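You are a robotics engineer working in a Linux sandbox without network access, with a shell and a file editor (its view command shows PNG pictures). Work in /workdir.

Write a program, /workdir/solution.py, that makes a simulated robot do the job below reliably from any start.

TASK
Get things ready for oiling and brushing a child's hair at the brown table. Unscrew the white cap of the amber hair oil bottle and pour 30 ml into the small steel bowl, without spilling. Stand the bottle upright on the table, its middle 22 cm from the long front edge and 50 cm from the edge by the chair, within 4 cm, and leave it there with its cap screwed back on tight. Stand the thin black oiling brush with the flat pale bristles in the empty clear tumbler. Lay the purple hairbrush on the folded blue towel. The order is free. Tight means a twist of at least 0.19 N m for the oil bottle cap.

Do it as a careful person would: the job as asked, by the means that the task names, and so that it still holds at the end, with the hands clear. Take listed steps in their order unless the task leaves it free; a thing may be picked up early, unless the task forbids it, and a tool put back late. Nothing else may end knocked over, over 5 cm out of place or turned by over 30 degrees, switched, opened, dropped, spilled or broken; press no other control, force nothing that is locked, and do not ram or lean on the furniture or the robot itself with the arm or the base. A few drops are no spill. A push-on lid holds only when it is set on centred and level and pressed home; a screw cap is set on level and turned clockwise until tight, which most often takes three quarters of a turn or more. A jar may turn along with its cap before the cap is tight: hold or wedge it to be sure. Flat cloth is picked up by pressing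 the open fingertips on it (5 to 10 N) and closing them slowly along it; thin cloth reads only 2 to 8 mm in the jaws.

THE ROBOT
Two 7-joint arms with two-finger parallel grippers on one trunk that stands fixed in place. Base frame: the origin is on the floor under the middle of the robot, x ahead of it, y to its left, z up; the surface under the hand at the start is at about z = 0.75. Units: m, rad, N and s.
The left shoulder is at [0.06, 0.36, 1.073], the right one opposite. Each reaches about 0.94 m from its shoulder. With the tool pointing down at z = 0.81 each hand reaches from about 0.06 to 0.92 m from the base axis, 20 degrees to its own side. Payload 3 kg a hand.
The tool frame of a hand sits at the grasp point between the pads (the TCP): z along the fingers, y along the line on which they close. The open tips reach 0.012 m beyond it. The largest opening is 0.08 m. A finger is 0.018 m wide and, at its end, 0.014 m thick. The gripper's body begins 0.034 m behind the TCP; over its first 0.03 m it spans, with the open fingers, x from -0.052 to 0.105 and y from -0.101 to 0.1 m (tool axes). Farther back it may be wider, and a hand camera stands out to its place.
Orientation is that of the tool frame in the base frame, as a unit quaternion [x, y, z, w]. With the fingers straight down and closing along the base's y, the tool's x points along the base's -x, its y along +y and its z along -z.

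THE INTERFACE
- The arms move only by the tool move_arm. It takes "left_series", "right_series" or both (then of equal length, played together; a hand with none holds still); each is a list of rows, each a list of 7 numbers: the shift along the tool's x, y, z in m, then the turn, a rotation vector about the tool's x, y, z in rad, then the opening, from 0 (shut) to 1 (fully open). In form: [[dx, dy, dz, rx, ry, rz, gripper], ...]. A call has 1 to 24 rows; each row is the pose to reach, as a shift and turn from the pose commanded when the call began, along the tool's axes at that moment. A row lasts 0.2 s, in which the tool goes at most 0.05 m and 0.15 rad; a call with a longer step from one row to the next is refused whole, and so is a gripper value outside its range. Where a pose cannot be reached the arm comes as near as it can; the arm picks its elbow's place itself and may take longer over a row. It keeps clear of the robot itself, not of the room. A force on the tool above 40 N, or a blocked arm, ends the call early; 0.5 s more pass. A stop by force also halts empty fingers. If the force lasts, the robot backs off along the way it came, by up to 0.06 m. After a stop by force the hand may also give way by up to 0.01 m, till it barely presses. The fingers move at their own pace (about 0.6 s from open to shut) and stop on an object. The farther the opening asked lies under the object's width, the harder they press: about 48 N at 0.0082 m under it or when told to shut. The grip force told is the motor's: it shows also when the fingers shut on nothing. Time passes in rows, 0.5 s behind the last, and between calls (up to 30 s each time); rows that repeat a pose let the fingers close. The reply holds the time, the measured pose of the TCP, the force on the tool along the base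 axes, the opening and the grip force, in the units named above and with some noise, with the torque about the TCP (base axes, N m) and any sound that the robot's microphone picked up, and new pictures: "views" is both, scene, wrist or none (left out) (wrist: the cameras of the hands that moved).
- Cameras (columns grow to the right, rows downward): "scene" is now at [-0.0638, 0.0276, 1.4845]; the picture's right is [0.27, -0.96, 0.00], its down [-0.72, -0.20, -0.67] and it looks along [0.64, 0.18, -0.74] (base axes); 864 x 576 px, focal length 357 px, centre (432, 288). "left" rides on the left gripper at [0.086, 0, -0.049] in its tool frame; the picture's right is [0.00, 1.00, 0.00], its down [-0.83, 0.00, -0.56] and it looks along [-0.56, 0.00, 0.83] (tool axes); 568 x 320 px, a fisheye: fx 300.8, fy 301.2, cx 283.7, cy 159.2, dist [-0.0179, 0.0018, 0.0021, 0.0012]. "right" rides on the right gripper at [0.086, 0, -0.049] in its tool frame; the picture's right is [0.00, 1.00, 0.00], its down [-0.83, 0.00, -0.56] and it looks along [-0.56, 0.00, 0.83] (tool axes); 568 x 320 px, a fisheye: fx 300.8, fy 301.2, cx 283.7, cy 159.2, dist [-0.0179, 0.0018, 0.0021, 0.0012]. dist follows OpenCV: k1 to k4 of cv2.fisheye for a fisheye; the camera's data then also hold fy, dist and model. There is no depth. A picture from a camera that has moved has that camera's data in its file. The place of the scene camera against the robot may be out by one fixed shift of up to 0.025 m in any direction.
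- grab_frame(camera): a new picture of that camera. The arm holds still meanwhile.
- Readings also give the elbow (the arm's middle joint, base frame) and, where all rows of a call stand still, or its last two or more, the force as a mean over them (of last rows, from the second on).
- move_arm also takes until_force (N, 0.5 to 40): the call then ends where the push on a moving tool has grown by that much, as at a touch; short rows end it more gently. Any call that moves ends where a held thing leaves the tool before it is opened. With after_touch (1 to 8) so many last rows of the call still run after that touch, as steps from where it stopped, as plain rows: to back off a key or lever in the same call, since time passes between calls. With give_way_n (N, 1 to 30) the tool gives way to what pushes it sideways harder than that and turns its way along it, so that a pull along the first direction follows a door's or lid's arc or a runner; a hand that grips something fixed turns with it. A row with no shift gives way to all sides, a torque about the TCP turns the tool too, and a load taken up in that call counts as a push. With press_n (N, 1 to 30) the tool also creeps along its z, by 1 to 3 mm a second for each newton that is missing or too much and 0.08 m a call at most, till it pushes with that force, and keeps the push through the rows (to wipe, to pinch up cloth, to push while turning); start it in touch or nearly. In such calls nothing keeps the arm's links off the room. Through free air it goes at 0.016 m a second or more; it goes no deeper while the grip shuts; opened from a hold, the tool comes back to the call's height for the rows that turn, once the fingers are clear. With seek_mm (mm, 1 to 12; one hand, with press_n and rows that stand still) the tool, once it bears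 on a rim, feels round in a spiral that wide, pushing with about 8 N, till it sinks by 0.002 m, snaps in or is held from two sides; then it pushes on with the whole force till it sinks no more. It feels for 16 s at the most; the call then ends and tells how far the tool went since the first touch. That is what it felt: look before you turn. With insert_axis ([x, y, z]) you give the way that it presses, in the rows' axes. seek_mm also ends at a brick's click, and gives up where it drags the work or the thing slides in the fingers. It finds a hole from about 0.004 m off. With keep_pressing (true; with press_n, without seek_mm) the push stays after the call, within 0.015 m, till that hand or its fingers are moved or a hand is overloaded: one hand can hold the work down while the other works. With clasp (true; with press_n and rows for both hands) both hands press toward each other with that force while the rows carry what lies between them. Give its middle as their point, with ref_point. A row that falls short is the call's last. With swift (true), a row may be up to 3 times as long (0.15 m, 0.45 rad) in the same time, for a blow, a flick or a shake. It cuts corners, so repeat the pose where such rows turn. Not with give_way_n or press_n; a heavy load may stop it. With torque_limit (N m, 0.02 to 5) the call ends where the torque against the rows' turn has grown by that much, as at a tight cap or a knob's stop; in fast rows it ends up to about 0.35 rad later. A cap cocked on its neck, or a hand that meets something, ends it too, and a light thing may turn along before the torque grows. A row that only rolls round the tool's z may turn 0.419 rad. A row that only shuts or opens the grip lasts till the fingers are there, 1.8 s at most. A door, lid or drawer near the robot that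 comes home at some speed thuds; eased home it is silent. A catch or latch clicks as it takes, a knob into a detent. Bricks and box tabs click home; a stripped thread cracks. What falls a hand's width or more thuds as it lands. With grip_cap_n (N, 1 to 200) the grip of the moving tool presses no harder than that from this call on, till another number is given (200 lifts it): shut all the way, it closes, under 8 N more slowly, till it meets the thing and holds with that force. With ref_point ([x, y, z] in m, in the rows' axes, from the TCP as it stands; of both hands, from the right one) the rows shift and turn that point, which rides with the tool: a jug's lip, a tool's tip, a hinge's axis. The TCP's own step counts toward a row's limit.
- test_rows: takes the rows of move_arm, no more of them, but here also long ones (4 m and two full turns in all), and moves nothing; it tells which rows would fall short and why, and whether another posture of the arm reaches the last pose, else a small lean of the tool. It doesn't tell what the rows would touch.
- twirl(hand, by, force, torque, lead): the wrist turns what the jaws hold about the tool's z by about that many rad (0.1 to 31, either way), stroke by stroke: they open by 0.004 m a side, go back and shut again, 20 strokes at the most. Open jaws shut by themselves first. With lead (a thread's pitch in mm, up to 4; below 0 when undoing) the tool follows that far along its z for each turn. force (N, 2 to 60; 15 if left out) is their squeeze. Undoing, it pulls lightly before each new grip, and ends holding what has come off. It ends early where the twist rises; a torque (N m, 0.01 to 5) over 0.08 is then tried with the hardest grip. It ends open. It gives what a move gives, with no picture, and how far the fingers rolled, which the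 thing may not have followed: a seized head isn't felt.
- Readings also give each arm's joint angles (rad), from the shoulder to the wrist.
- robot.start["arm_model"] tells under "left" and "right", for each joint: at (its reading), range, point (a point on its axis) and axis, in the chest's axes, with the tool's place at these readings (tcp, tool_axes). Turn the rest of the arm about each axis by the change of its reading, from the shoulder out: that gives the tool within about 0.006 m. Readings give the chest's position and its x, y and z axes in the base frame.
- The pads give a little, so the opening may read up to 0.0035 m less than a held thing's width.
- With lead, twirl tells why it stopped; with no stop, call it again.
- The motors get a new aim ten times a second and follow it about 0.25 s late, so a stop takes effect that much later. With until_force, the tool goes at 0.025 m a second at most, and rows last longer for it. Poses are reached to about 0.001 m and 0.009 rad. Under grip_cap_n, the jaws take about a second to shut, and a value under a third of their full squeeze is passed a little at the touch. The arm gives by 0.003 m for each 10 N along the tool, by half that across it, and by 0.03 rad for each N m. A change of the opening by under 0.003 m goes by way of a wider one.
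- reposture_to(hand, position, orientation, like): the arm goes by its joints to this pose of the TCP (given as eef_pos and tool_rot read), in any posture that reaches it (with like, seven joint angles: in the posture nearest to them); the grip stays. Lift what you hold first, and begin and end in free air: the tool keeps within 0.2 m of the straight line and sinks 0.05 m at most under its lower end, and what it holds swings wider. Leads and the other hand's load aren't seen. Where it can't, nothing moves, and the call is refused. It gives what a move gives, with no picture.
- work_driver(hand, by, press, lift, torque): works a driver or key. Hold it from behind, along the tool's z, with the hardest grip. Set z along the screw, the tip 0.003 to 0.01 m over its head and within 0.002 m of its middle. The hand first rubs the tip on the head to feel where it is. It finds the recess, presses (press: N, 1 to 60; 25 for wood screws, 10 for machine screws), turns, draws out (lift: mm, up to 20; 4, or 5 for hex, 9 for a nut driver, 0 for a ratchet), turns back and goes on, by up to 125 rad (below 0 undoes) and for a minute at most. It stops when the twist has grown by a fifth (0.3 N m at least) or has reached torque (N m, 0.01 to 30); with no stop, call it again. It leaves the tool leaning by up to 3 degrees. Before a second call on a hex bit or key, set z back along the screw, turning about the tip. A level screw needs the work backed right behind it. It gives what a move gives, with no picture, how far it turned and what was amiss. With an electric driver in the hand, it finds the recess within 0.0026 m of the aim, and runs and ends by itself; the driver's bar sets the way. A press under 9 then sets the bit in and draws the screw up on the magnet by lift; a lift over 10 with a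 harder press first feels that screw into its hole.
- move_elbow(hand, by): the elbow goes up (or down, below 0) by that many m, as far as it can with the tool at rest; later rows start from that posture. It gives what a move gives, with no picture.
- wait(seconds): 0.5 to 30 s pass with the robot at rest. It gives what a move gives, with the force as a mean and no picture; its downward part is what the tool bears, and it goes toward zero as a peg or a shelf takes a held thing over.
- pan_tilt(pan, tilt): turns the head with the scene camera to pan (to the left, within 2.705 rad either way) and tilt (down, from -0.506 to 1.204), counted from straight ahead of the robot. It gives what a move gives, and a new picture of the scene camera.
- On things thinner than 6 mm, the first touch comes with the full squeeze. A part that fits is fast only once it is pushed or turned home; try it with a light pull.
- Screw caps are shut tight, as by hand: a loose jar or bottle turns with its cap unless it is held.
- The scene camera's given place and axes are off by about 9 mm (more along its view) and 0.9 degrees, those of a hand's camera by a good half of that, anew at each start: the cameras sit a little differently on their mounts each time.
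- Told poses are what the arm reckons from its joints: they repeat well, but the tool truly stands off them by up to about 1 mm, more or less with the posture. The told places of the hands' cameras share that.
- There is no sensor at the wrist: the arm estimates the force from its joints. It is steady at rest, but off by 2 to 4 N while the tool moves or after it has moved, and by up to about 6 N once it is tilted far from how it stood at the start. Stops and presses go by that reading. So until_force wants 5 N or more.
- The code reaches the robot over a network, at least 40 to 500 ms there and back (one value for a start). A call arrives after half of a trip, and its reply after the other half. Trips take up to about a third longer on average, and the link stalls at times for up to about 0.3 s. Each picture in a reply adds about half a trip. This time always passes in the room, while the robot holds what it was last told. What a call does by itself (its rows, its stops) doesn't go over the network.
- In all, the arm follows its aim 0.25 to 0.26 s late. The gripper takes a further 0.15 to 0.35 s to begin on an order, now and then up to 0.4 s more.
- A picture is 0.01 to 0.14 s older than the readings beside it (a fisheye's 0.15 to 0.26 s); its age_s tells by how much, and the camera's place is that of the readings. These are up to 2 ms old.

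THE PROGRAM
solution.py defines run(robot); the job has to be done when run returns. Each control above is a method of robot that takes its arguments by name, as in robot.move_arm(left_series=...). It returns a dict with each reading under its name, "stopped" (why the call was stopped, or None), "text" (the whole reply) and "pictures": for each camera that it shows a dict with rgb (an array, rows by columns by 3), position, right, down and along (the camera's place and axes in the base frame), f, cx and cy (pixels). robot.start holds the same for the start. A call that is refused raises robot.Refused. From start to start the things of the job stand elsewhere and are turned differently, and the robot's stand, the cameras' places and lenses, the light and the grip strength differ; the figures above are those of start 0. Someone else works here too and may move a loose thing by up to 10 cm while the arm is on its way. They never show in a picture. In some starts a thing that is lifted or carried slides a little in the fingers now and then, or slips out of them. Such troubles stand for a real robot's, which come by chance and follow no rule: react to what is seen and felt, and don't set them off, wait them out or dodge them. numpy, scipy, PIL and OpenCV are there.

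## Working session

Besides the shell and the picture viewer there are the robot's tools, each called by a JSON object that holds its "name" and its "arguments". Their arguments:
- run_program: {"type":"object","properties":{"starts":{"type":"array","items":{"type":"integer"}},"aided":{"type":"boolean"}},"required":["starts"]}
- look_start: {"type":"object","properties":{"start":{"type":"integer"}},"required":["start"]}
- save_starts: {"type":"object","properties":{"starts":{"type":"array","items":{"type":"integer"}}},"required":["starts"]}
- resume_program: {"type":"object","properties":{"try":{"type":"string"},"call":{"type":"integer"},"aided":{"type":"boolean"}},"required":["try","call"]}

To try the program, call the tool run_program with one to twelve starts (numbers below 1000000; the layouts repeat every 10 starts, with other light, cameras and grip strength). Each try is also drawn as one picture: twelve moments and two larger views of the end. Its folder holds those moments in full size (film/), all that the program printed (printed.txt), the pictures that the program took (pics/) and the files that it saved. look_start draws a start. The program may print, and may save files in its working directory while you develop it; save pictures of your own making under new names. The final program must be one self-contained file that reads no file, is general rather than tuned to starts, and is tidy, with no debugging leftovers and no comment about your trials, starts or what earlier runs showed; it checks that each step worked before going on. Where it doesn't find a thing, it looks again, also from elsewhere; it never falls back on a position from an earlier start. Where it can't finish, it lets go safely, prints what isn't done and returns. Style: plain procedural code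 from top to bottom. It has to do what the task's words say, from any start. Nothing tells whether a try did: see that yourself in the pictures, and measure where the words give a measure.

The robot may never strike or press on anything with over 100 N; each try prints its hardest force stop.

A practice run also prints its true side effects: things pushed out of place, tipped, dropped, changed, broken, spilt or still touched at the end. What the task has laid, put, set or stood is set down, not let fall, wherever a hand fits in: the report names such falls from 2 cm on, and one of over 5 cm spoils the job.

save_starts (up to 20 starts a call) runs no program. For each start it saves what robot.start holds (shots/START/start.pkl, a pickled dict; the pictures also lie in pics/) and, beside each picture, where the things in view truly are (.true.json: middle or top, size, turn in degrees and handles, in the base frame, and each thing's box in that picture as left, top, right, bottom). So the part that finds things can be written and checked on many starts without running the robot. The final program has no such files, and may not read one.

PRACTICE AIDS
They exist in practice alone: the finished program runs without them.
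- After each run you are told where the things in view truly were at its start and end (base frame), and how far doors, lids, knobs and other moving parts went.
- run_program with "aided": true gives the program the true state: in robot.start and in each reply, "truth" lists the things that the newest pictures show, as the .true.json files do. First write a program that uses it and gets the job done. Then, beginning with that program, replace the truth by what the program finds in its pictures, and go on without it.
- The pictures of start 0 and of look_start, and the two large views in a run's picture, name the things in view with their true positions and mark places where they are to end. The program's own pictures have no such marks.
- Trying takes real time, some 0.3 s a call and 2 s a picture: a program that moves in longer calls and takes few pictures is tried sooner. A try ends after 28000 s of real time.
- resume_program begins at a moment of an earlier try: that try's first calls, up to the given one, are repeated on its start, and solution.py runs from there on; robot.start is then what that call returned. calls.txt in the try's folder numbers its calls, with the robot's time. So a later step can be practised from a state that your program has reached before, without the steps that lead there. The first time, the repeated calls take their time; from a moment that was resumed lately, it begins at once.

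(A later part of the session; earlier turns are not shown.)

{"name": "run_program", "arguments": {"starts": [80,81,82,83,84,85,86,87,88,89], "aided": false}}

```text
start 80: the program ran to its end; ended at 569 s after 293 calls; force stops 0; side effects: none; picture: runs/043_start80/film.png
truly, at the start (base frame, m): hair oil bottle middle [0.518, 0.017, 0.811], turned -152.0 degrees; steel oil bowl middle [0.397, -0.187, 0.769], turned -57.0 degrees; table front strip top [0.478, 0.14, 0.75], turned -90.0 degrees; oiling brush middle [0.539, -0.136, 0.754], turned 122.0 degrees; tumbler middle [0.677, 0.048, 0.796], turned -132.0 degrees; hairbrush middle [0.431, 0.0, 0.77], turned -90.0 degrees; folded hand towel middle [0.453, 0.392, 0.777], turned 86.0 degrees; oil bottle cap middle [0.518, 0.017, 0.869], turned -152.0 degrees; hair piece middle [0.66, -0.325, 0.753], its own corners [[0.641, -0.185, 0.753], [0.621, -0.425, 0.753], [0.693, -0.465, 0.753], [0.679, -0.185, 0.753]], 100% lying open; hair band middle [0.725, -0.203, 0.752]; dressing comb middle [0.72, -0.078, 0.752], turned -20.0 degrees; charging plug middle [0.674, 0.245, 0.753], turned 141.0 degrees; pin box lid middle [0.828, -0.208, 0.774], turned to -0.0 degrees (shut 0.0, open 115.0); phone middle [0.746, 0.352, 0.754], turned 141.0 degrees
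truly, at the end (base frame, m): hair oil bottle middle [0.568, 0.01, 0.811], turned -154.0 degrees; steel oil bowl middle [0.397, -0.187, 0.769], turned -57.0 degrees; table front strip top [0.478, 0.14, 0.75], turned -90.0 degrees; oiling brush middle [0.676, 0.071, 0.832], turned -86.0 degrees; tumbler middle [0.677, 0.048, 0.796], turned -132.0 degrees; hairbrush middle [0.458, 0.394, 0.825], turned -94.0 degrees; folded hand towel middle [0.453, 0.392, 0.777], turned 86.0 degrees; folded notice middle [0.674, 0.443, 0.765], its own corners [[0.59, 0.408, 0.75], [0.61, 0.392, 0.807], [0.711, 0.516, 0.807], [0.691, 0.532, 0.75]], 53% lying open; hair piece middle [0.66, -0.325, 0.753], its own corners [[0.641, -0.185, 0.753], [0.621, -0.425, 0.753], [0.693, -0.465, 0.753], [0.679, -0.185, 0.753]], 100% lying open; charging plug middle [0.674, 0.245, 0.753], turned 141.0 degrees
truly, parts that move: pin box lid turns from 0 (shut) to 115 (open) degrees: -0 at the start, -0 to -0 on the way, -0 at the end; section clip jaw turns from 0 (shut) to 26 (open) degrees: -0 at the start, -0 to -0 on the way, -0 at the end; orange hair clip jaw turns from 0 (shut) to 26 (open) degrees: -0 at the start, -0 to -0 on the way, -0 at the end; card wallet flap turns from 0 (shut) to 170 (open) degrees: -0 at the start, -0 to -0 on the way, -0 at the end; radio tuning knob turns from 0 (shut) to 270 (open) degrees: 0 at the start, 0 to 0 on the way, 0 at the end; right arm of the glasses turns from 0 (shut) to 78 (open) degrees: -0 at the start, -0 to -0 on the way, -0 at the end; radio volume knob turns from 0 (shut) to 270 (open) degrees: 0 at the start, 0 to 0 on the way, 0 at the end
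Trouble: there is no clear way to the hairbrush
All done.

start 81: the program ran to its end; ended at 527 s after 336 calls; force stops 0; side effects: none; picture: runs/043_start81/film.png
truly, at the start (base frame, m): hair oil bottle middle [0.511, -0.009, 0.811], turned -91.0 degrees; steel oil bowl middle [0.499, -0.317, 0.769], turned 163.0 degrees; table front strip top [0.428, 0.14, 0.75], turned -90.0 degrees; oiling brush middle [0.377, -0.274, 0.754], turned 94.0 degrees; tumbler middle [0.707, 0.117, 0.799], turned 169.0 degrees; hairbrush middle [0.363, 0.013, 0.77], turned 91.0 degrees; folded hand towel middle [0.402, 0.295, 0.777], turned 103.0 degrees; oil bottle cap middle [0.511, -0.009, 0.869], turned -91.0 degrees; hair band middle [0.675, -0.202, 0.752]; hair piece middle [0.61, -0.325, 0.753], its own corners [[0.591, -0.185, 0.753], [0.571, -0.425, 0.753], [0.643, -0.465, 0.753], [0.629, -0.185, 0.753]], 100% lying open; dressing comb middle [0.67, -0.078, 0.752], turned -19.0 degrees; charging plug middle [0.624, 0.245, 0.753], turned 141.0 degrees; pin box lid middle [0.778, -0.207, 0.774], turned to -0.0 degrees (shut 0.0, open 115.0); phone middle [0.696, 0.353, 0.754], turned 141.0 degrees; pin box middle [0.778, -0.207, 0.76], turned -33.0 degrees; orange hair clip jaw middle [0.739, -0.037, 0.758], turned to -0.0 degrees (shut 0.0, open 26.0)
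truly, at the end (base frame, m): hair oil bottle middle [0.52, 0.012, 0.811], turned -88.0 degrees; steel oil bowl middle [0.499, -0.317, 0.769], turned 163.0 degrees; table front strip top [0.428, 0.14, 0.75], turned -90.0 degrees; oiling brush middle [0.702, 0.142, 0.833], turned -81.0 degrees; tumbler middle [0.707, 0.117, 0.799], turned 169.0 degrees; hairbrush middle [0.409, 0.281, 0.825], turned 103.0 degrees; folded hand towel middle [0.402, 0.295, 0.777], turned 103.0 degrees; folded notice middle [0.623, 0.444, 0.765], its own corners [[0.54, 0.408, 0.75], [0.56, 0.392, 0.807], [0.661, 0.516, 0.807], [0.641, 0.533, 0.75]], 53% lying open; hair piece middle [0.61, -0.325, 0.753], its own corners [[0.591, -0.185, 0.753], [0.571, -0.425, 0.753], [0.643, -0.465, 0.753], [0.629, -0.185, 0.753]], 100% lying open; charging plug middle [0.624, 0.245, 0.753], turned 141.0 degrees; phone middle [0.696, 0.353, 0.754], turned 141.0 degrees
truly, parts that move: pin box lid turns from 0 (shut) to 115 (open) degrees: -0 at the start, -0 to -0 on the way, -0 at the end; orange hair clip jaw turns from 0 (shut) to 26 (open) degrees: -0 at the start, -0 to -0 on the way, -0 at the end; section clip jaw turns from 0 (shut) to 26 (open) degrees: -0 at the start, -0 to -0 on the way, -0 at the end; card wallet flap turns from 0 (shut) to 170 (open) degrees: -0 at the start, -0 to -0 on the way, -0 at the end; trinket box lid turns from 0 (shut) to 105 (open) degrees: -0 at the start, -0 to -0 on the way, -0 at the end; radio tuning knob turns from 0 (shut) to 270 (open) degrees: 0 at the start, 0 to 0 on the way, 0 at the end; radio volume knob turns from 0 (shut) to 270 (open) degrees: 0 at the start, 0 to 0 on the way, 0 at the end
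Trouble: the oiling brush has slipped out of the right hand
All done.

start 82: the program ran to its end; ended at 537 s after 306 calls; force stops 0; side effects: none; picture: runs/043_start82/film.png
truly, at the start (base frame, m): hair oil bottle middle [0.479, 0.001, 0.811], turned 0.0 degrees; steel oil bowl middle [0.371, -0.232, 0.769], turned 168.0 degrees; table front strip top [0.428, 0.09, 0.75], turned -90.0 degrees; oiling brush middle [0.447, -0.378, 0.754], turned 172.0 degrees; tumbler middle [0.753, 0.027, 0.796], turned -13.0 degrees; hairbrush middle [0.381, -0.05, 0.77], turned -90.0 degrees; folded hand towel middle [0.393, 0.339, 0.777], turned 88.0 degrees; oil bottle cap middle [0.479, 0.001, 0.869], turned 0.0 degrees; hair piece middle [0.61, -0.375, 0.753], its own corners [[0.591, -0.235, 0.753], [0.571, -0.475, 0.753], [0.643, -0.515, 0.753], [0.629, -0.235, 0.753]], 100% lying open; hair band middle [0.675, -0.252, 0.752]; charging plug middle [0.624, 0.195, 0.753], turned 141.0 degrees; pin box lid middle [0.778, -0.257, 0.774], turned to -0.0 degrees (shut 0.0, open 115.0); section clip jaw middle [0.77, -0.39, 0.758], turned to -0.0 degrees (shut 0.0, open 26.0); section clip middle [0.77, -0.385, 0.751], turned -86.0 degrees; pin box middle [0.778, -0.257, 0.76], turned -33.0 degrees; dressing comb middle [0.67, -0.128, 0.752], turned -19.0 degrees
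truly, at the end (base frame, m): hair oil bottle middle [0.521, -0.036, 0.811], turned -1.0 degrees; steel oil bowl middle [0.371, -0.232, 0.769], turned 168.0 degrees; table front strip top [0.428, 0.09, 0.75], turned -90.0 degrees; oiling brush middle [0.752, 0.05, 0.832], turned -88.0 degrees; tumbler middle [0.753, 0.027, 0.796], turned -13.0 degrees; hairbrush middle [0.399, 0.34, 0.825], turned -91.0 degrees; folded hand towel middle [0.393, 0.339, 0.777], turned 88.0 degrees; folded notice middle [0.623, 0.394, 0.765], its own corners [[0.54, 0.358, 0.75], [0.56, 0.342, 0.807], [0.661, 0.466, 0.807], [0.641, 0.483, 0.75]], 53% lying open; hair piece middle [0.61, -0.375, 0.753], its own corners [[0.591, -0.235, 0.753], [0.571, -0.475, 0.753], [0.643, -0.515, 0.753], [0.629, -0.235, 0.753]], 100% lying open; phone middle [0.696, 0.303, 0.754], turned 141.0 degrees; hair band middle [0.675, -0.252, 0.752]; charging plug middle [0.624, 0.195, 0.753], turned 141.0 degrees
truly, parts that move: pin box lid turns from 0 (shut) to 115 (open) degrees: -0 at the start, -0 to -0 on the way, -0 at the end; section clip jaw turns from 0 (shut) to 26 (open) degrees: -0 at the start, -0 to -0 on the way, -0 at the end; orange hair clip jaw turns from 0 (shut) to 26 (open) degrees: -0 at the start, -0 to -0 on the way, -0 at the end; card wallet flap turns from 0 (shut) to 170 (open) degrees: -0 at the start, -0 to -0 on the way, -0 at the end; trinket box lid turns from 0 (shut) to 105 (open) degrees: -0 at the start, -0 to -0 on the way, -0 at the end; radio tuning knob turns from 0 (shut) to 270 (open) degrees: 0 at the start, 0 to 0 on the way, 0 at the end; steel hair clip jaw turns from 0 (shut) to 26 (open) degrees: -0 at the start, -0 to -0 on the way, -0 at the end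; sticker booklet cover turns from 0 (shut) to 180 (open) degrees: -0 at the start, -0 to -0 on the way, -0 at the end
Trouble: there is no clear way to the hairbrush
All done.

start 83: the program ran to its end; ended at 545 s after 340 calls; force stops 0; side effects: none; picture: runs/043_start83/film.png
truly, at the start (base frame, m): hair oil bottle middle [0.576, 0.044, 0.811], turned 103.0 degrees; steel oil bowl middle [0.549, -0.13, 0.769], turned 165.0 degrees; table front strip top [0.478, 0.09, 0.75], turned -90.0 degrees; oiling brush middle [0.409, -0.309, 0.754], turned 35.0 degrees; tumbler middle [0.78, 0.08, 0.798], turned -133.0 degrees; hairbrush middle [0.431, -0.05, 0.77], turned -90.0 degrees; folded hand towel middle [0.476, 0.184, 0.777], turned -2.0 degrees; oil bottle cap middle [0.576, 0.044, 0.869], turned 103.0 degrees; folded notice middle [0.674, 0.393, 0.765], its own corners [[0.59, 0.358, 0.75], [0.61, 0.342, 0.807], [0.711, 0.466, 0.807], [0.691, 0.482, 0.75]], 53% lying open; charging plug middle [0.674, 0.195, 0.753], turned 141.0 degrees; phone middle [0.746, 0.302, 0.754], turned 141.0 degrees; hair band middle [0.725, -0.253, 0.752]; dressing comb middle [0.72, -0.128, 0.752], turned -20.0 degrees; hair piece middle [0.66, -0.375, 0.753], its own corners [[0.641, -0.235, 0.753], [0.621, -0.475, 0.753], [0.693, -0.515, 0.753], [0.679, -0.235, 0.753]], 100% lying open
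truly, at the end (base frame, m): hair oil bottle middle [0.568, -0.035, 0.811], turned 101.0 degrees; steel oil bowl middle [0.549, -0.13, 0.769], turned 165.0 degrees; table front strip top [0.478, 0.09, 0.75], turned -90.0 degrees; oiling brush middle [0.779, 0.105, 0.833], turned -87.0 degrees; tumbler middle [0.78, 0.08, 0.798], turned -133.0 degrees; hairbrush middle [0.476, 0.19, 0.825], turned 5.0 degrees; folded hand towel middle [0.476, 0.184, 0.777], turned -2.0 degrees; folded notice middle [0.674, 0.393, 0.765], its own corners [[0.59, 0.358, 0.75], [0.61, 0.342, 0.807], [0.711, 0.466, 0.807], [0.691, 0.482, 0.75]], 53% lying open; hair piece middle [0.66, -0.375, 0.753], its own corners [[0.641, -0.235, 0.753], [0.621, -0.475, 0.753], [0.693, -0.515, 0.753], [0.679, -0.235, 0.753]], 100% lying open
truly, parts that move: pin box lid turns from 0 (shut) to 115 (open) degrees: -0 at the start, -0 to -0 on the way, -0 at the end; orange hair clip jaw turns from 0 (shut) to 26 (open) degrees: -0 at the start, -0 to -0 on the way, -0 at the end; section clip jaw turns from 0 (shut) to 26 (open) degrees: -0 at the start, -0 to -0 on the way, -0 at the end; card wallet flap turns from 0 (shut) to 170 (open) degrees: -0 at the start, -0 to -0 on the way, -0 at the end; radio tuning knob turns from 0 (shut) to 270 (open) degrees: 0 at the start, 0 to 0 on the way, 0 at the end; trinket box lid turns from 0 (shut) to 105 (open) degrees: -0 at the start, -0 to -0 on the way, -0 at the end; sticker booklet cover turns from 0 (shut) to 180 (open) degrees: -0 at the start, -0 to -0 on the way, -0 at the end; radio volume knob turns from 0 (shut) to 270 (open) degrees: 0 at the start, 0 to 0 on the way, 0 at the end
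Trouble: the oiling brush is not properly between the fingers
All done.

start 84: the program ran to its end; ended at 510 s after 322 calls; force stops 0; side effects: none; picture: runs/043_start84/film.png
truly, at the start (base frame, m): hair oil bottle middle [0.507, 0.04, 0.811], turned 70.0 degrees; steel oil bowl middle [0.506, -0.086, 0.769], turned -77.0 degrees; table front strip top [0.428, 0.19, 0.75], turned -90.0 degrees; oiling brush middle [0.407, -0.222, 0.754], turned 80.0 degrees; tumbler middle [0.803, 0.098, 0.796], turned -66.0 degrees; hairbrush middle [0.39, 0.043, 0.77], turned 92.0 degrees; folded hand towel middle [0.44, 0.33, 0.777], turned -90.0 degrees; oil bottle cap middle [0.507, 0.04, 0.869], turned 70.0 degrees; hair band middle [0.675, -0.153, 0.752]; hair piece middle [0.61, -0.275, 0.753], its own corners [[0.591, -0.135, 0.753], [0.571, -0.375, 0.753], [0.643, -0.415, 0.753], [0.629, -0.135, 0.753]], 100% lying open; pin box lid middle [0.778, -0.158, 0.774], turned to -0.0 degrees (shut 0.0, open 115.0); charging plug middle [0.624, 0.295, 0.753], turned 141.0 degrees; dressing comb middle [0.67, -0.028, 0.752], turned -20.0 degrees; pin box middle [0.778, -0.157, 0.76], turned -34.0 degrees; talc bottle cap middle [0.922, -0.153, 0.889], turned -36.0 degrees; section clip jaw middle [0.77, -0.29, 0.758], turned to -0.0 degrees (shut 0.0, open 26.0)
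truly, at the end (base frame, m): hair oil bottle middle [0.52, 0.063, 0.811], turned 71.0 degrees; steel oil bowl middle [0.506, -0.086, 0.769], turned -77.0 degrees; table front strip top [0.428, 0.19, 0.75], turned -90.0 degrees; oiling brush middle [0.808, 0.075, 0.832], turned 104.0 degrees; tumbler middle [0.803, 0.098, 0.796], turned -66.0 degrees; hairbrush middle [0.441, 0.319, 0.825], turned 93.0 degrees; folded hand towel middle [0.44, 0.33, 0.777], turned -90.0 degrees; folded notice middle [0.624, 0.493, 0.765], its own corners [[0.54, 0.458, 0.75], [0.56, 0.442, 0.807], [0.661, 0.566, 0.807], [0.641, 0.582, 0.75]], 53% lying open; hair piece middle [0.61, -0.275, 0.753], its own corners [[0.591, -0.135, 0.753], [0.571, -0.375, 0.753], [0.643, -0.415, 0.753], [0.629, -0.135, 0.753]], 100% lying open; charging plug middle [0.624, 0.295, 0.753], turned 141.0 degrees; phone middle [0.696, 0.402, 0.754], turned 141.0 degrees; oil bottle cap middle [0.52, 0.063, 0.869], turned -16.0 degrees
truly, parts that move: pin box lid turns from 0 (shut) to 115 (open) degrees: -0 at the start, -0 to -0 on the way, -0 at the end; section clip jaw turns from 0 (shut) to 26 (open) degrees: -0 at the start, -0 to -0 on the way, -0 at the end; card wallet flap turns from 0 (shut) to 170 (open) degrees: -0 at the start, -0 to -0 on the way, -0 at the end; orange hair clip jaw turns from 0 (shut) to 26 (open) degrees: -0 at the start, -0 to -0 on the way, -0 at the end; right arm of the glasses turns from 0 (shut) to 78 (open) degrees: -0 at the start, -0 to -0 on the way, -0 at the end; left arm of the glasses turns from 0 (shut) to 78 (open) degrees: -0 at the start, -0 to -0 on the way, -0 at the end; trinket box lid turns from 0 (shut) to 105 (open) degrees: -0 at the start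, -0 to -0 on the way, -0 at the end; sticker booklet cover turns from 0 (shut) to 180 (open) degrees: -0 at the start, -0 to -0 on the way, -0 at the end
All done.

start 85: the program ran to its end; ended at 538 s after 304 calls; force stops 0; side effects: none; picture: runs/043_start85/film.png
truly, at the start (base frame, m): hair oil bottle middle [0.481, -0.009, 0.811], turned 81.0 degrees; steel oil bowl middle [0.486, -0.139, 0.769], turned -21.0 degrees; table front strip top [0.428, 0.09, 0.75], turned -90.0 degrees; oiling brush middle [0.416, -0.433, 0.754], turned -105.0 degrees; tumbler middle [0.727, 0.072, 0.798], turned -62.0 degrees; hairbrush middle [0.381, -0.05, 0.77], turned -90.0 degrees; folded hand towel middle [0.406, 0.226, 0.777], turned 92.0 degrees; oil bottle cap middle [0.481, -0.009, 0.869], turned 81.0 degrees; charging plug middle [0.624, 0.195, 0.753], turned 141.0 degrees; hair piece middle [0.61, -0.375, 0.753], its own corners [[0.591, -0.235, 0.753], [0.571, -0.475, 0.753], [0.643, -0.515, 0.753], [0.629, -0.235, 0.753]], 100% lying open; phone middle [0.696, 0.303, 0.754], turned 141.0 degrees; hair band middle [0.675, -0.252, 0.752]; folded notice middle [0.623, 0.394, 0.765], its own corners [[0.54, 0.358, 0.75], [0.56, 0.342, 0.807], [0.661, 0.466, 0.807], [0.641, 0.483, 0.75]], 53% lying open; charging cable middle [0.801, 0.077, 0.762]; dressing comb middle [0.67, -0.128, 0.752], turned -19.0 degrees; pin box lid middle [0.778, -0.257, 0.774], turned to -0.0 degrees (shut 0.0, open 115.0)
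truly, at the end (base frame, m): hair oil bottle middle [0.52, -0.036, 0.811], turned 79.0 degrees; steel oil bowl middle [0.486, -0.139, 0.769], turned -21.0 degrees; table front strip top [0.428, 0.09, 0.75], turned -90.0 degrees; oiling brush middle [0.724, 0.098, 0.833], turned -84.0 degrees; tumbler middle [0.727, 0.072, 0.798], turned -62.0 degrees; hairbrush middle [0.411, 0.228, 0.825], turned -89.0 degrees; folded hand towel middle [0.406, 0.226, 0.777], turned 92.0 degrees; folded notice middle [0.623, 0.394, 0.765], its own corners [[0.54, 0.358, 0.75], [0.56, 0.342, 0.807], [0.661, 0.466, 0.807], [0.641, 0.483, 0.75]], 53% lying open; hair piece middle [0.61, -0.375, 0.753], its own corners [[0.591, -0.235, 0.753], [0.571, -0.475, 0.753], [0.643, -0.515, 0.753], [0.629, -0.235, 0.753]], 100% lying open; phone middle [0.696, 0.303, 0.754], turned 141.0 degrees; hair band middle [0.675, -0.252, 0.752]; charging plug middle [0.624, 0.195, 0.753], turned 141.0 degrees
truly, parts that move: pin box lid turns from 0 (shut) to 115 (open) degrees: -0 at the start, -0 to -0 on the way, -0 at the end; orange hair clip jaw turns from 0 (shut) to 26 (open) degrees: -0 at the start, -0 to -0 on the way, -0 at the end; section clip jaw turns from 0 (shut) to 26 (open) degrees: -0 at the start, -0 to -0 on the way, -0 at the end; card wallet flap turns from 0 (shut) to 170 (open) degrees: -0 at the start, -0 to -0 on the way, -0 at the end; trinket box lid turns from 0 (shut) to 105 (open) degrees: -0 at the start, -0 to -0 on the way, -0 at the end; radio tuning knob turns from 0 (shut) to 270 (open) degrees: 0 at the start, 0 to 0 on the way, 0 at the end; sticker booklet cover turns from 0 (shut) to 180 (open) degrees: -0 at the start, -0 to -0 on the way, -0 at the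 end; radio volume knob turns from 0 (shut) to 270 (open) degrees: 0 at the start, 0 to 0 on the way, 0 at the end
Trouble: there is no clear way to the hairbrush
All done.

start 86: the program ran to its end; ended at 542 s after 325 calls; force stops 0; side effects: none; picture: runs/043_start86/film.png
truly, at the start (base frame, m): hair oil bottle middle [0.492, 0.088, 0.811], turned 151.0 degrees; steel oil bowl middle [0.507, -0.214, 0.769], turned -78.0 degrees; table front strip top [0.478, 0.14, 0.75], turned -90.0 degrees; oiling brush middle [0.511, -0.378, 0.754], turned -9.0 degrees; tumbler middle [0.808, 0.182, 0.796], turned -58.0 degrees; hairbrush middle [0.385, -0.143, 0.77], turned -87.0 degrees; folded hand towel middle [0.458, 0.314, 0.777], turned -108.0 degrees; oil bottle cap middle [0.492, 0.088, 0.869], turned 151.0 degrees; hair piece middle [0.66, -0.325, 0.753], its own corners [[0.641, -0.185, 0.753], [0.621, -0.425, 0.753], [0.693, -0.465, 0.753], [0.679, -0.185, 0.753]], 100% lying open; charging plug middle [0.674, 0.245, 0.753], turned 141.0 degrees; hair band middle [0.725, -0.203, 0.752]; pin box lid middle [0.828, -0.208, 0.774], turned to -0.0 degrees (shut 0.0, open 115.0); dressing comb middle [0.72, -0.078, 0.752], turned -20.0 degrees; folded notice middle [0.674, 0.443, 0.765], its own corners [[0.59, 0.408, 0.75], [0.61, 0.392, 0.807], [0.711, 0.516, 0.807], [0.691, 0.532, 0.75]], 53% lying open; phone middle [0.746, 0.352, 0.754], turned 141.0 degrees; section clip jaw middle [0.82, -0.34, 0.758], turned to -0.0 degrees (shut 0.0, open 26.0)
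truly, at the end (base frame, m): hair oil bottle middle [0.571, 0.014, 0.811], turned 149.0 degrees; steel oil bowl middle [0.507, -0.214, 0.769], turned -78.0 degrees; table front strip top [0.478, 0.14, 0.75], turned -90.0 degrees; oiling brush middle [0.814, 0.16, 0.832], turned 104.0 degrees; tumbler middle [0.808, 0.182, 0.796], turned -58.0 degrees; hairbrush middle [0.461, 0.323, 0.825], turned -108.0 degrees; folded hand towel middle [0.458, 0.314, 0.777], turned -108.0 degrees; folded notice middle [0.674, 0.443, 0.765], its own corners [[0.59, 0.408, 0.75], [0.61, 0.392, 0.807], [0.711, 0.516, 0.807], [0.691, 0.532, 0.75]], 53% lying open; hair piece middle [0.66, -0.325, 0.753], its own corners [[0.641, -0.185, 0.753], [0.621, -0.425, 0.753], [0.693, -0.465, 0.753], [0.679, -0.185, 0.753]], 100% lying open; charging plug middle [0.674, 0.245, 0.753], turned 141.0 degrees
truly, parts that move: pin box lid turns from 0 (shut) to 115 (open) degrees: -0 at the start, -0 to -0 on the way, -0 at the end; section clip jaw turns from 0 (shut) to 26 (open) degrees: -0 at the start, -0 to -0 on the way, -0 at the end; orange hair clip jaw turns from 0 (shut) to 26 (open) degrees: -0 at the start, -0 to -0 on the way, -0 at the end; card wallet flap turns from 0 (shut) to 170 (open) degrees: -0 at the start, -0 to -0 on the way, -0 at the end; right arm of the glasses turns from 0 (shut) to 78 (open) degrees: -0 at the start, -0 to -0 on the way, -0 at the end; trinket box lid turns from 0 (shut) to 105 (open) degrees: -0 at the start, -0 to -0 on the way, -0 at the end; sticker booklet cover turns from 0 (shut) to 180 (open) degrees: -0 at the start, -0 to -0 on the way, -0 at the end; radio tuning knob turns from 0 (shut) to 270 (open) degrees: 0 at the start, 0 to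 0 on the way, 0 at the end
All done.

start 87: the program ran to its end; ended at 503 s after 270 calls; force stops 0; side effects: none; picture: runs/043_start87/film.png
truly, at the start (base frame, m): hair oil bottle middle [0.511, -0.007, 0.811], turned -112.0 degrees; steel oil bowl middle [0.36, -0.246, 0.769], turned -2.0 degrees; table front strip top [0.428, 0.09, 0.75], turned -90.0 degrees; oiling brush middle [0.45, -0.352, 0.754], turned 90.0 degrees; tumbler middle [0.67, 0.103, 0.796], turned -100.0 degrees; hairbrush middle [0.381, -0.05, 0.77], turned -90.0 degrees; folded hand towel middle [0.391, 0.3, 0.777], turned 3.0 degrees; oil bottle cap middle [0.511, -0.007, 0.869], turned -112.0 degrees; hair piece middle [0.61, -0.375, 0.753], its own corners [[0.591, -0.235, 0.753], [0.571, -0.475, 0.753], [0.643, -0.515, 0.753], [0.629, -0.235, 0.753]], 100% lying open; charging plug middle [0.624, 0.195, 0.753], turned 141.0 degrees; hair band middle [0.675, -0.253, 0.752]; phone middle [0.696, 0.302, 0.754], turned 141.0 degrees; pin box lid middle [0.778, -0.258, 0.774], turned to -0.0 degrees (shut 0.0, open 115.0); section clip jaw middle [0.77, -0.39, 0.758], turned to -0.0 degrees (shut 0.0, open 26.0); section clip middle [0.77, -0.385, 0.751], turned -86.0 degrees; folded notice middle [0.624, 0.393, 0.765], its own corners [[0.54, 0.358, 0.75], [0.56, 0.342, 0.807], [0.661, 0.466, 0.807], [0.641, 0.482, 0.75]], 53% lying open
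truly, at the end (base frame, m): hair oil bottle middle [0.52, -0.036, 0.811], turned -110.0 degrees; steel oil bowl middle [0.36, -0.246, 0.769], turned -2.0 degrees; table front strip top [0.428, 0.09, 0.75], turned -90.0 degrees; oiling brush middle [0.668, 0.126, 0.832], turned -83.0 degrees; tumbler middle [0.67, 0.103, 0.796], turned -100.0 degrees; hairbrush middle [0.398, 0.292, 0.825], turned 5.0 degrees; folded hand towel middle [0.391, 0.3, 0.777], turned 3.0 degrees; folded notice middle [0.624, 0.393, 0.765], its own corners [[0.54, 0.358, 0.75], [0.56, 0.342, 0.807], [0.661, 0.466, 0.807], [0.641, 0.482, 0.75]], 53% lying open; hair piece middle [0.61, -0.375, 0.753], its own corners [[0.591, -0.235, 0.753], [0.571, -0.475, 0.753], [0.643, -0.515, 0.753], [0.629, -0.235, 0.753]], 100% lying open; phone middle [0.696, 0.302, 0.754], turned 141.0 degrees; hair band middle [0.675, -0.253, 0.752]; charging plug middle [0.624, 0.195, 0.753], turned 141.0 degrees
truly, parts that move: pin box lid turns from 0 (shut) to 115 (open) degrees: -0 at the start, -0 to -0 on the way, -0 at the end; section clip jaw turns from 0 (shut) to 26 (open) degrees: -0 at the start, -0 to -0 on the way, -0 at the end; orange hair clip jaw turns from 0 (shut) to 26 (open) degrees: -0 at the start, -0 to -0 on the way, -0 at the end; card wallet flap turns from 0 (shut) to 170 (open) degrees: -0 at the start, -0 to -0 on the way, -0 at the end; trinket box lid turns from 0 (shut) to 105 (open) degrees: -0 at the start, -0 to -0 on the way, -0 at the end; radio tuning knob turns from 0 (shut) to 270 (open) degrees: 0 at the start, 0 to 0 on the way, 0 at the end; sticker booklet cover turns from 0 (shut) to 180 (open) degrees: -0 at the start, -0 to -0 on the way, -0 at the end;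 radio volume knob turns from 0 (shut) to 270 (open) degrees: 0 at the start, 0 to 0 on the way, 0 at the end
All done.

start 88: the program ran to its end; ended at 1395 s after 884 calls; force stops 0; side effects: oil is still touched; picture: runs/043_start88/film.png
truly, at the start (base frame, m): hair oil bottle middle [0.537, -0.007, 0.811], turned -4.0 degrees; steel oil bowl middle [0.331, -0.27, 0.769], turned 73.0 degrees; table front strip top [0.428, 0.14, 0.75], turned -90.0 degrees; oiling brush middle [0.498, -0.328, 0.754], turned 67.0 degrees; tumbler middle [0.716, 0.161, 0.796], turned 5.0 degrees; hairbrush middle [0.384, -0.011, 0.77], turned -77.0 degrees; folded hand towel middle [0.402, 0.279, 0.777], turned 66.0 degrees; oil bottle cap middle [0.537, -0.007, 0.869], turned -4.0 degrees; charging plug middle [0.624, 0.245, 0.753], turned 141.0 degrees; hair piece middle [0.61, -0.325, 0.753], its own corners [[0.591, -0.185, 0.753], [0.571, -0.425, 0.753], [0.643, -0.465, 0.753], [0.629, -0.185, 0.753]], 100% lying open; hair band middle [0.675, -0.203, 0.752]; pin box lid middle [0.778, -0.208, 0.774], turned to -0.0 degrees (shut 0.0, open 115.0); dressing comb middle [0.67, -0.078, 0.752], turned -20.0 degrees; talc bottle cap middle [0.922, -0.203, 0.889], turned -36.0 degrees; pin box middle [0.778, -0.207, 0.76], turned -34.0 degrees; phone middle [0.696, 0.352, 0.754], turned 141.0 degrees
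truly, at the end (base frame, m): hair oil bottle middle [0.489, -0.458, 0.98], turned -4.0 degrees; steel oil bowl middle [0.331, -0.27, 0.769], turned 73.0 degrees; table front strip top [0.428, 0.14, 0.75], turned -90.0 degrees; oiling brush middle [0.711, 0.183, 0.832], turned -77.0 degrees; tumbler middle [0.716, 0.161, 0.796], turned 5.0 degrees; hairbrush middle [0.411, 0.282, 0.825], turned -116.0 degrees; folded hand towel middle [0.402, 0.279, 0.777], turned 66.0 degrees; hair piece middle [0.61, -0.325, 0.753], its own corners [[0.591, -0.185, 0.753], [0.571, -0.425, 0.753], [0.643, -0.465, 0.753], [0.629, -0.185, 0.753]], 100% lying open; section clip jaw middle [0.77, -0.34, 0.758], turned to -0.0 degrees (shut 0.0, open 26.0); section clip middle [0.77, -0.335, 0.751], turned -86.0 degrees; hair band middle [0.675, -0.203, 0.752]; folded notice middle [0.624, 0.443, 0.765], its own corners [[0.54, 0.408, 0.75], [0.56, 0.392, 0.807], [0.661, 0.516, 0.807], [0.641, 0.532, 0.75]], 53% lying open; oil bottle cap middle [0.537, -0.11, 0.761], turned -161.0 degrees; pin box lid middle [0.778, -0.208, 0.774], turned to -0.0 degrees (shut 0.0, open 115.0); pin box middle [0.778, -0.207, 0.76], turned -34.0 degrees; charging plug middle [0.624, 0.245, 0.753], turned 141.0 degrees
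truly, parts that move: pin box lid turns from 0 (shut) to 115 (open) degrees: -0 at the start, -0 to -0 on the way, -0 at the end; section clip jaw turns from 0 (shut) to 26 (open) degrees: -0 at the start, -0 to -0 on the way, -0 at the end; card wallet flap turns from 0 (shut) to 170 (open) degrees: -0 at the start, -0 to -0 on the way, -0 at the end; orange hair clip jaw turns from 0 (shut) to 26 (open) degrees: -0 at the start, -0 to -0 on the way, -0 at the end; trinket box lid turns from 0 (shut) to 105 (open) degrees: -0 at the start, -0 to -0 on the way, -0 at the end; radio tuning knob turns from 0 (shut) to 270 (open) degrees: 0 at the start, 0 to 0 on the way, 0 at the end; radio volume knob turns from 0 (shut) to 270 (open) degrees: 0 at the start, 0 to 0 on the way, 0 at the end; sticker booklet cover turns from 0 (shut) to 180 (open) degrees: -0 at the start, -0 to -0 on the way, -0 at the end
did not get to its goal
Trouble: the left hand did not get to its goal
Trouble: the left hand did not get to its goal
Trouble: the bottle is still open
Trouble: the left hand did not get to its goal
Trouble: the left hand did not get to its goal
Trouble: the left hand did not get to its goal
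Trouble: the left hand did not get to its goal
Trouble: the left hand did not get to its goal
Trouble while letting go: the bottle is still open
Trouble while letting go: the left hand did not get to its goal
Trouble: the right hand is not free
Trouble: the left hand did not get to its goal
Trouble: the left hand did not get to its goal
Trouble: the left hand did not get to its goal
Trouble: the left hand did not get to its goal
Trouble: the left hand did not get to its goal
Trouble while letting go: the bottle is still open
Trouble while letting go: the left hand did not get to its goal
Trouble: the right hand is not free
Trouble: the left hand did not get to its goal
Trouble: the left hand did not get to its goal
Trouble: the left hand did not get to its goal
Trouble: the left hand did not get to its goal
Trouble: the left hand did not get to its goal
Trouble while letting go: the bottle is still open
Trouble while letting go: the left hand did not get to its goal
Trouble: the right hand is not free
Trouble: the left hand did not get to its goal
Trouble: the left hand did not get to its goal
Trouble: the left hand did not get to its goal
Trouble: the left hand did not get to its goal
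Trouble: the left hand did not get to its goal
Trouble while letting go: the bottle is still open
Trouble while letting go: the left hand did not get to its goal
Trouble: the right hand is not free
Trouble: the left hand did not get to its goal
Trouble: the left hand did not get to its goal
Trouble: the left hand did not get to its goal
Trouble: the left hand did not get to its goal
Trouble: the left hand did not get to its goal
Trouble while letting go: the bottle is still open
Trouble while letting go: the left hand did not get to its goal
Trouble: the right hand is not free
Trouble: the left hand did not get to its goal
Trouble: the left hand did not get to its goal
Trouble: the left hand did not get to its goal
Trouble: the left hand did not get to its goal
Trouble: the left hand did not get to its goal
Trouble while letting go: the bottle is still open
Trouble while letting go: the left hand did not get to its goal
Not done: the cap is not screwed on; the bottle is not on its place

start 89: the program ran to its end; ended at 510 s after 314 calls; force stops 0; side effects: none; picture: runs/043_start89/film.png
truly, at the start (base frame, m): hair oil bottle middle [0.581, 0.13, 0.811], turned -36.0 degrees; steel oil bowl middle [0.53, -0.07, 0.769], turned -90.0 degrees; table front strip top [0.478, 0.19, 0.75], turned -90.0 degrees; oiling brush middle [0.41, -0.18, 0.754], turned -177.0 degrees; tumbler middle [0.699, 0.231, 0.796], turned 17.0 degrees; hairbrush middle [0.392, 0.032, 0.77], turned 81.0 degrees; folded hand towel middle [0.49, 0.33, 0.777], turned -90.0 degrees; oil bottle cap middle [0.581, 0.13, 0.869], turned -36.0 degrees; charging plug middle [0.674, 0.295, 0.753], turned 141.0 degrees; hair band middle [0.725, -0.153, 0.752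]; folded notice middle [0.674, 0.493, 0.765], its own corners [[0.59, 0.458, 0.75], [0.61, 0.442, 0.807], [0.711, 0.566, 0.807], [0.691, 0.582, 0.75]], 53% lying open; hair piece middle [0.66, -0.275, 0.753], its own corners [[0.641, -0.135, 0.753], [0.621, -0.375, 0.753], [0.693, -0.415, 0.753], [0.679, -0.135, 0.753]], 100% lying open; phone middle [0.746, 0.402, 0.754], turned 141.0 degrees; dressing comb middle [0.72, -0.028, 0.752], turned -20.0 degrees; pin box lid middle [0.828, -0.158, 0.774], turned to -0.0 degrees (shut 0.0, open 115.0); talc bottle cap middle [0.972, -0.153, 0.889], turned -36.0 degrees
truly, at the end (base frame, m): hair oil bottle middle [0.57, 0.064, 0.811], turned -34.0 degrees; steel oil bowl middle [0.53, -0.07, 0.769], turned -90.0 degrees; table front strip top [0.478, 0.19, 0.75], turned -90.0 degrees; oiling brush middle [0.704, 0.209, 0.832], turned 102.0 degrees; tumbler middle [0.699, 0.231, 0.796], turned 17.0 degrees; hairbrush middle [0.49, 0.325, 0.825], turned -87.0 degrees; folded hand towel middle [0.49, 0.33, 0.777], turned -90.0 degrees; folded notice middle [0.674, 0.493, 0.765], its own corners [[0.59, 0.458, 0.75], [0.61, 0.442, 0.807], [0.711, 0.566, 0.807], [0.691, 0.582, 0.75]], 53% lying open; hair piece middle [0.66, -0.275, 0.753], its own corners [[0.641, -0.135, 0.753], [0.621, -0.375, 0.753], [0.693, -0.415, 0.753], [0.679, -0.135, 0.753]], 100% lying open; charging plug middle [0.674, 0.295, 0.753], turned 141.0 degrees; oil bottle cap middle [0.57, 0.064, 0.869], turned -120.0 degrees
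truly, parts that move: pin box lid turns from 0 (shut) to 115 (open) degrees: -0 at the start, -0 to -0 on the way, -0 at the end; section clip jaw turns from 0 (shut) to 26 (open) degrees: -0 at the start, -0 to -0 on the way, -0 at the end; orange hair clip jaw turns from 0 (shut) to 26 (open) degrees: -0 at the start, -0 to -0 on the way, -0 at the end; card wallet flap turns from 0 (shut) to 170 (open) degrees: -0 at the start, -0 to -0 on the way, -0 at the end; radio tuning knob turns from 0 (shut) to 270 (open) degrees: 0 at the start, 0 to 0 on the way, 0 at the end; radio volume knob turns from 0 (shut) to 270 (open) degrees: 0 at the start, 0 to 0 on the way, 0 at the end; right arm of the glasses turns from 0 (shut) to 78 (open) degrees: -0 at the start, -0 to -0 on the way, -0 at the end
All done.
```

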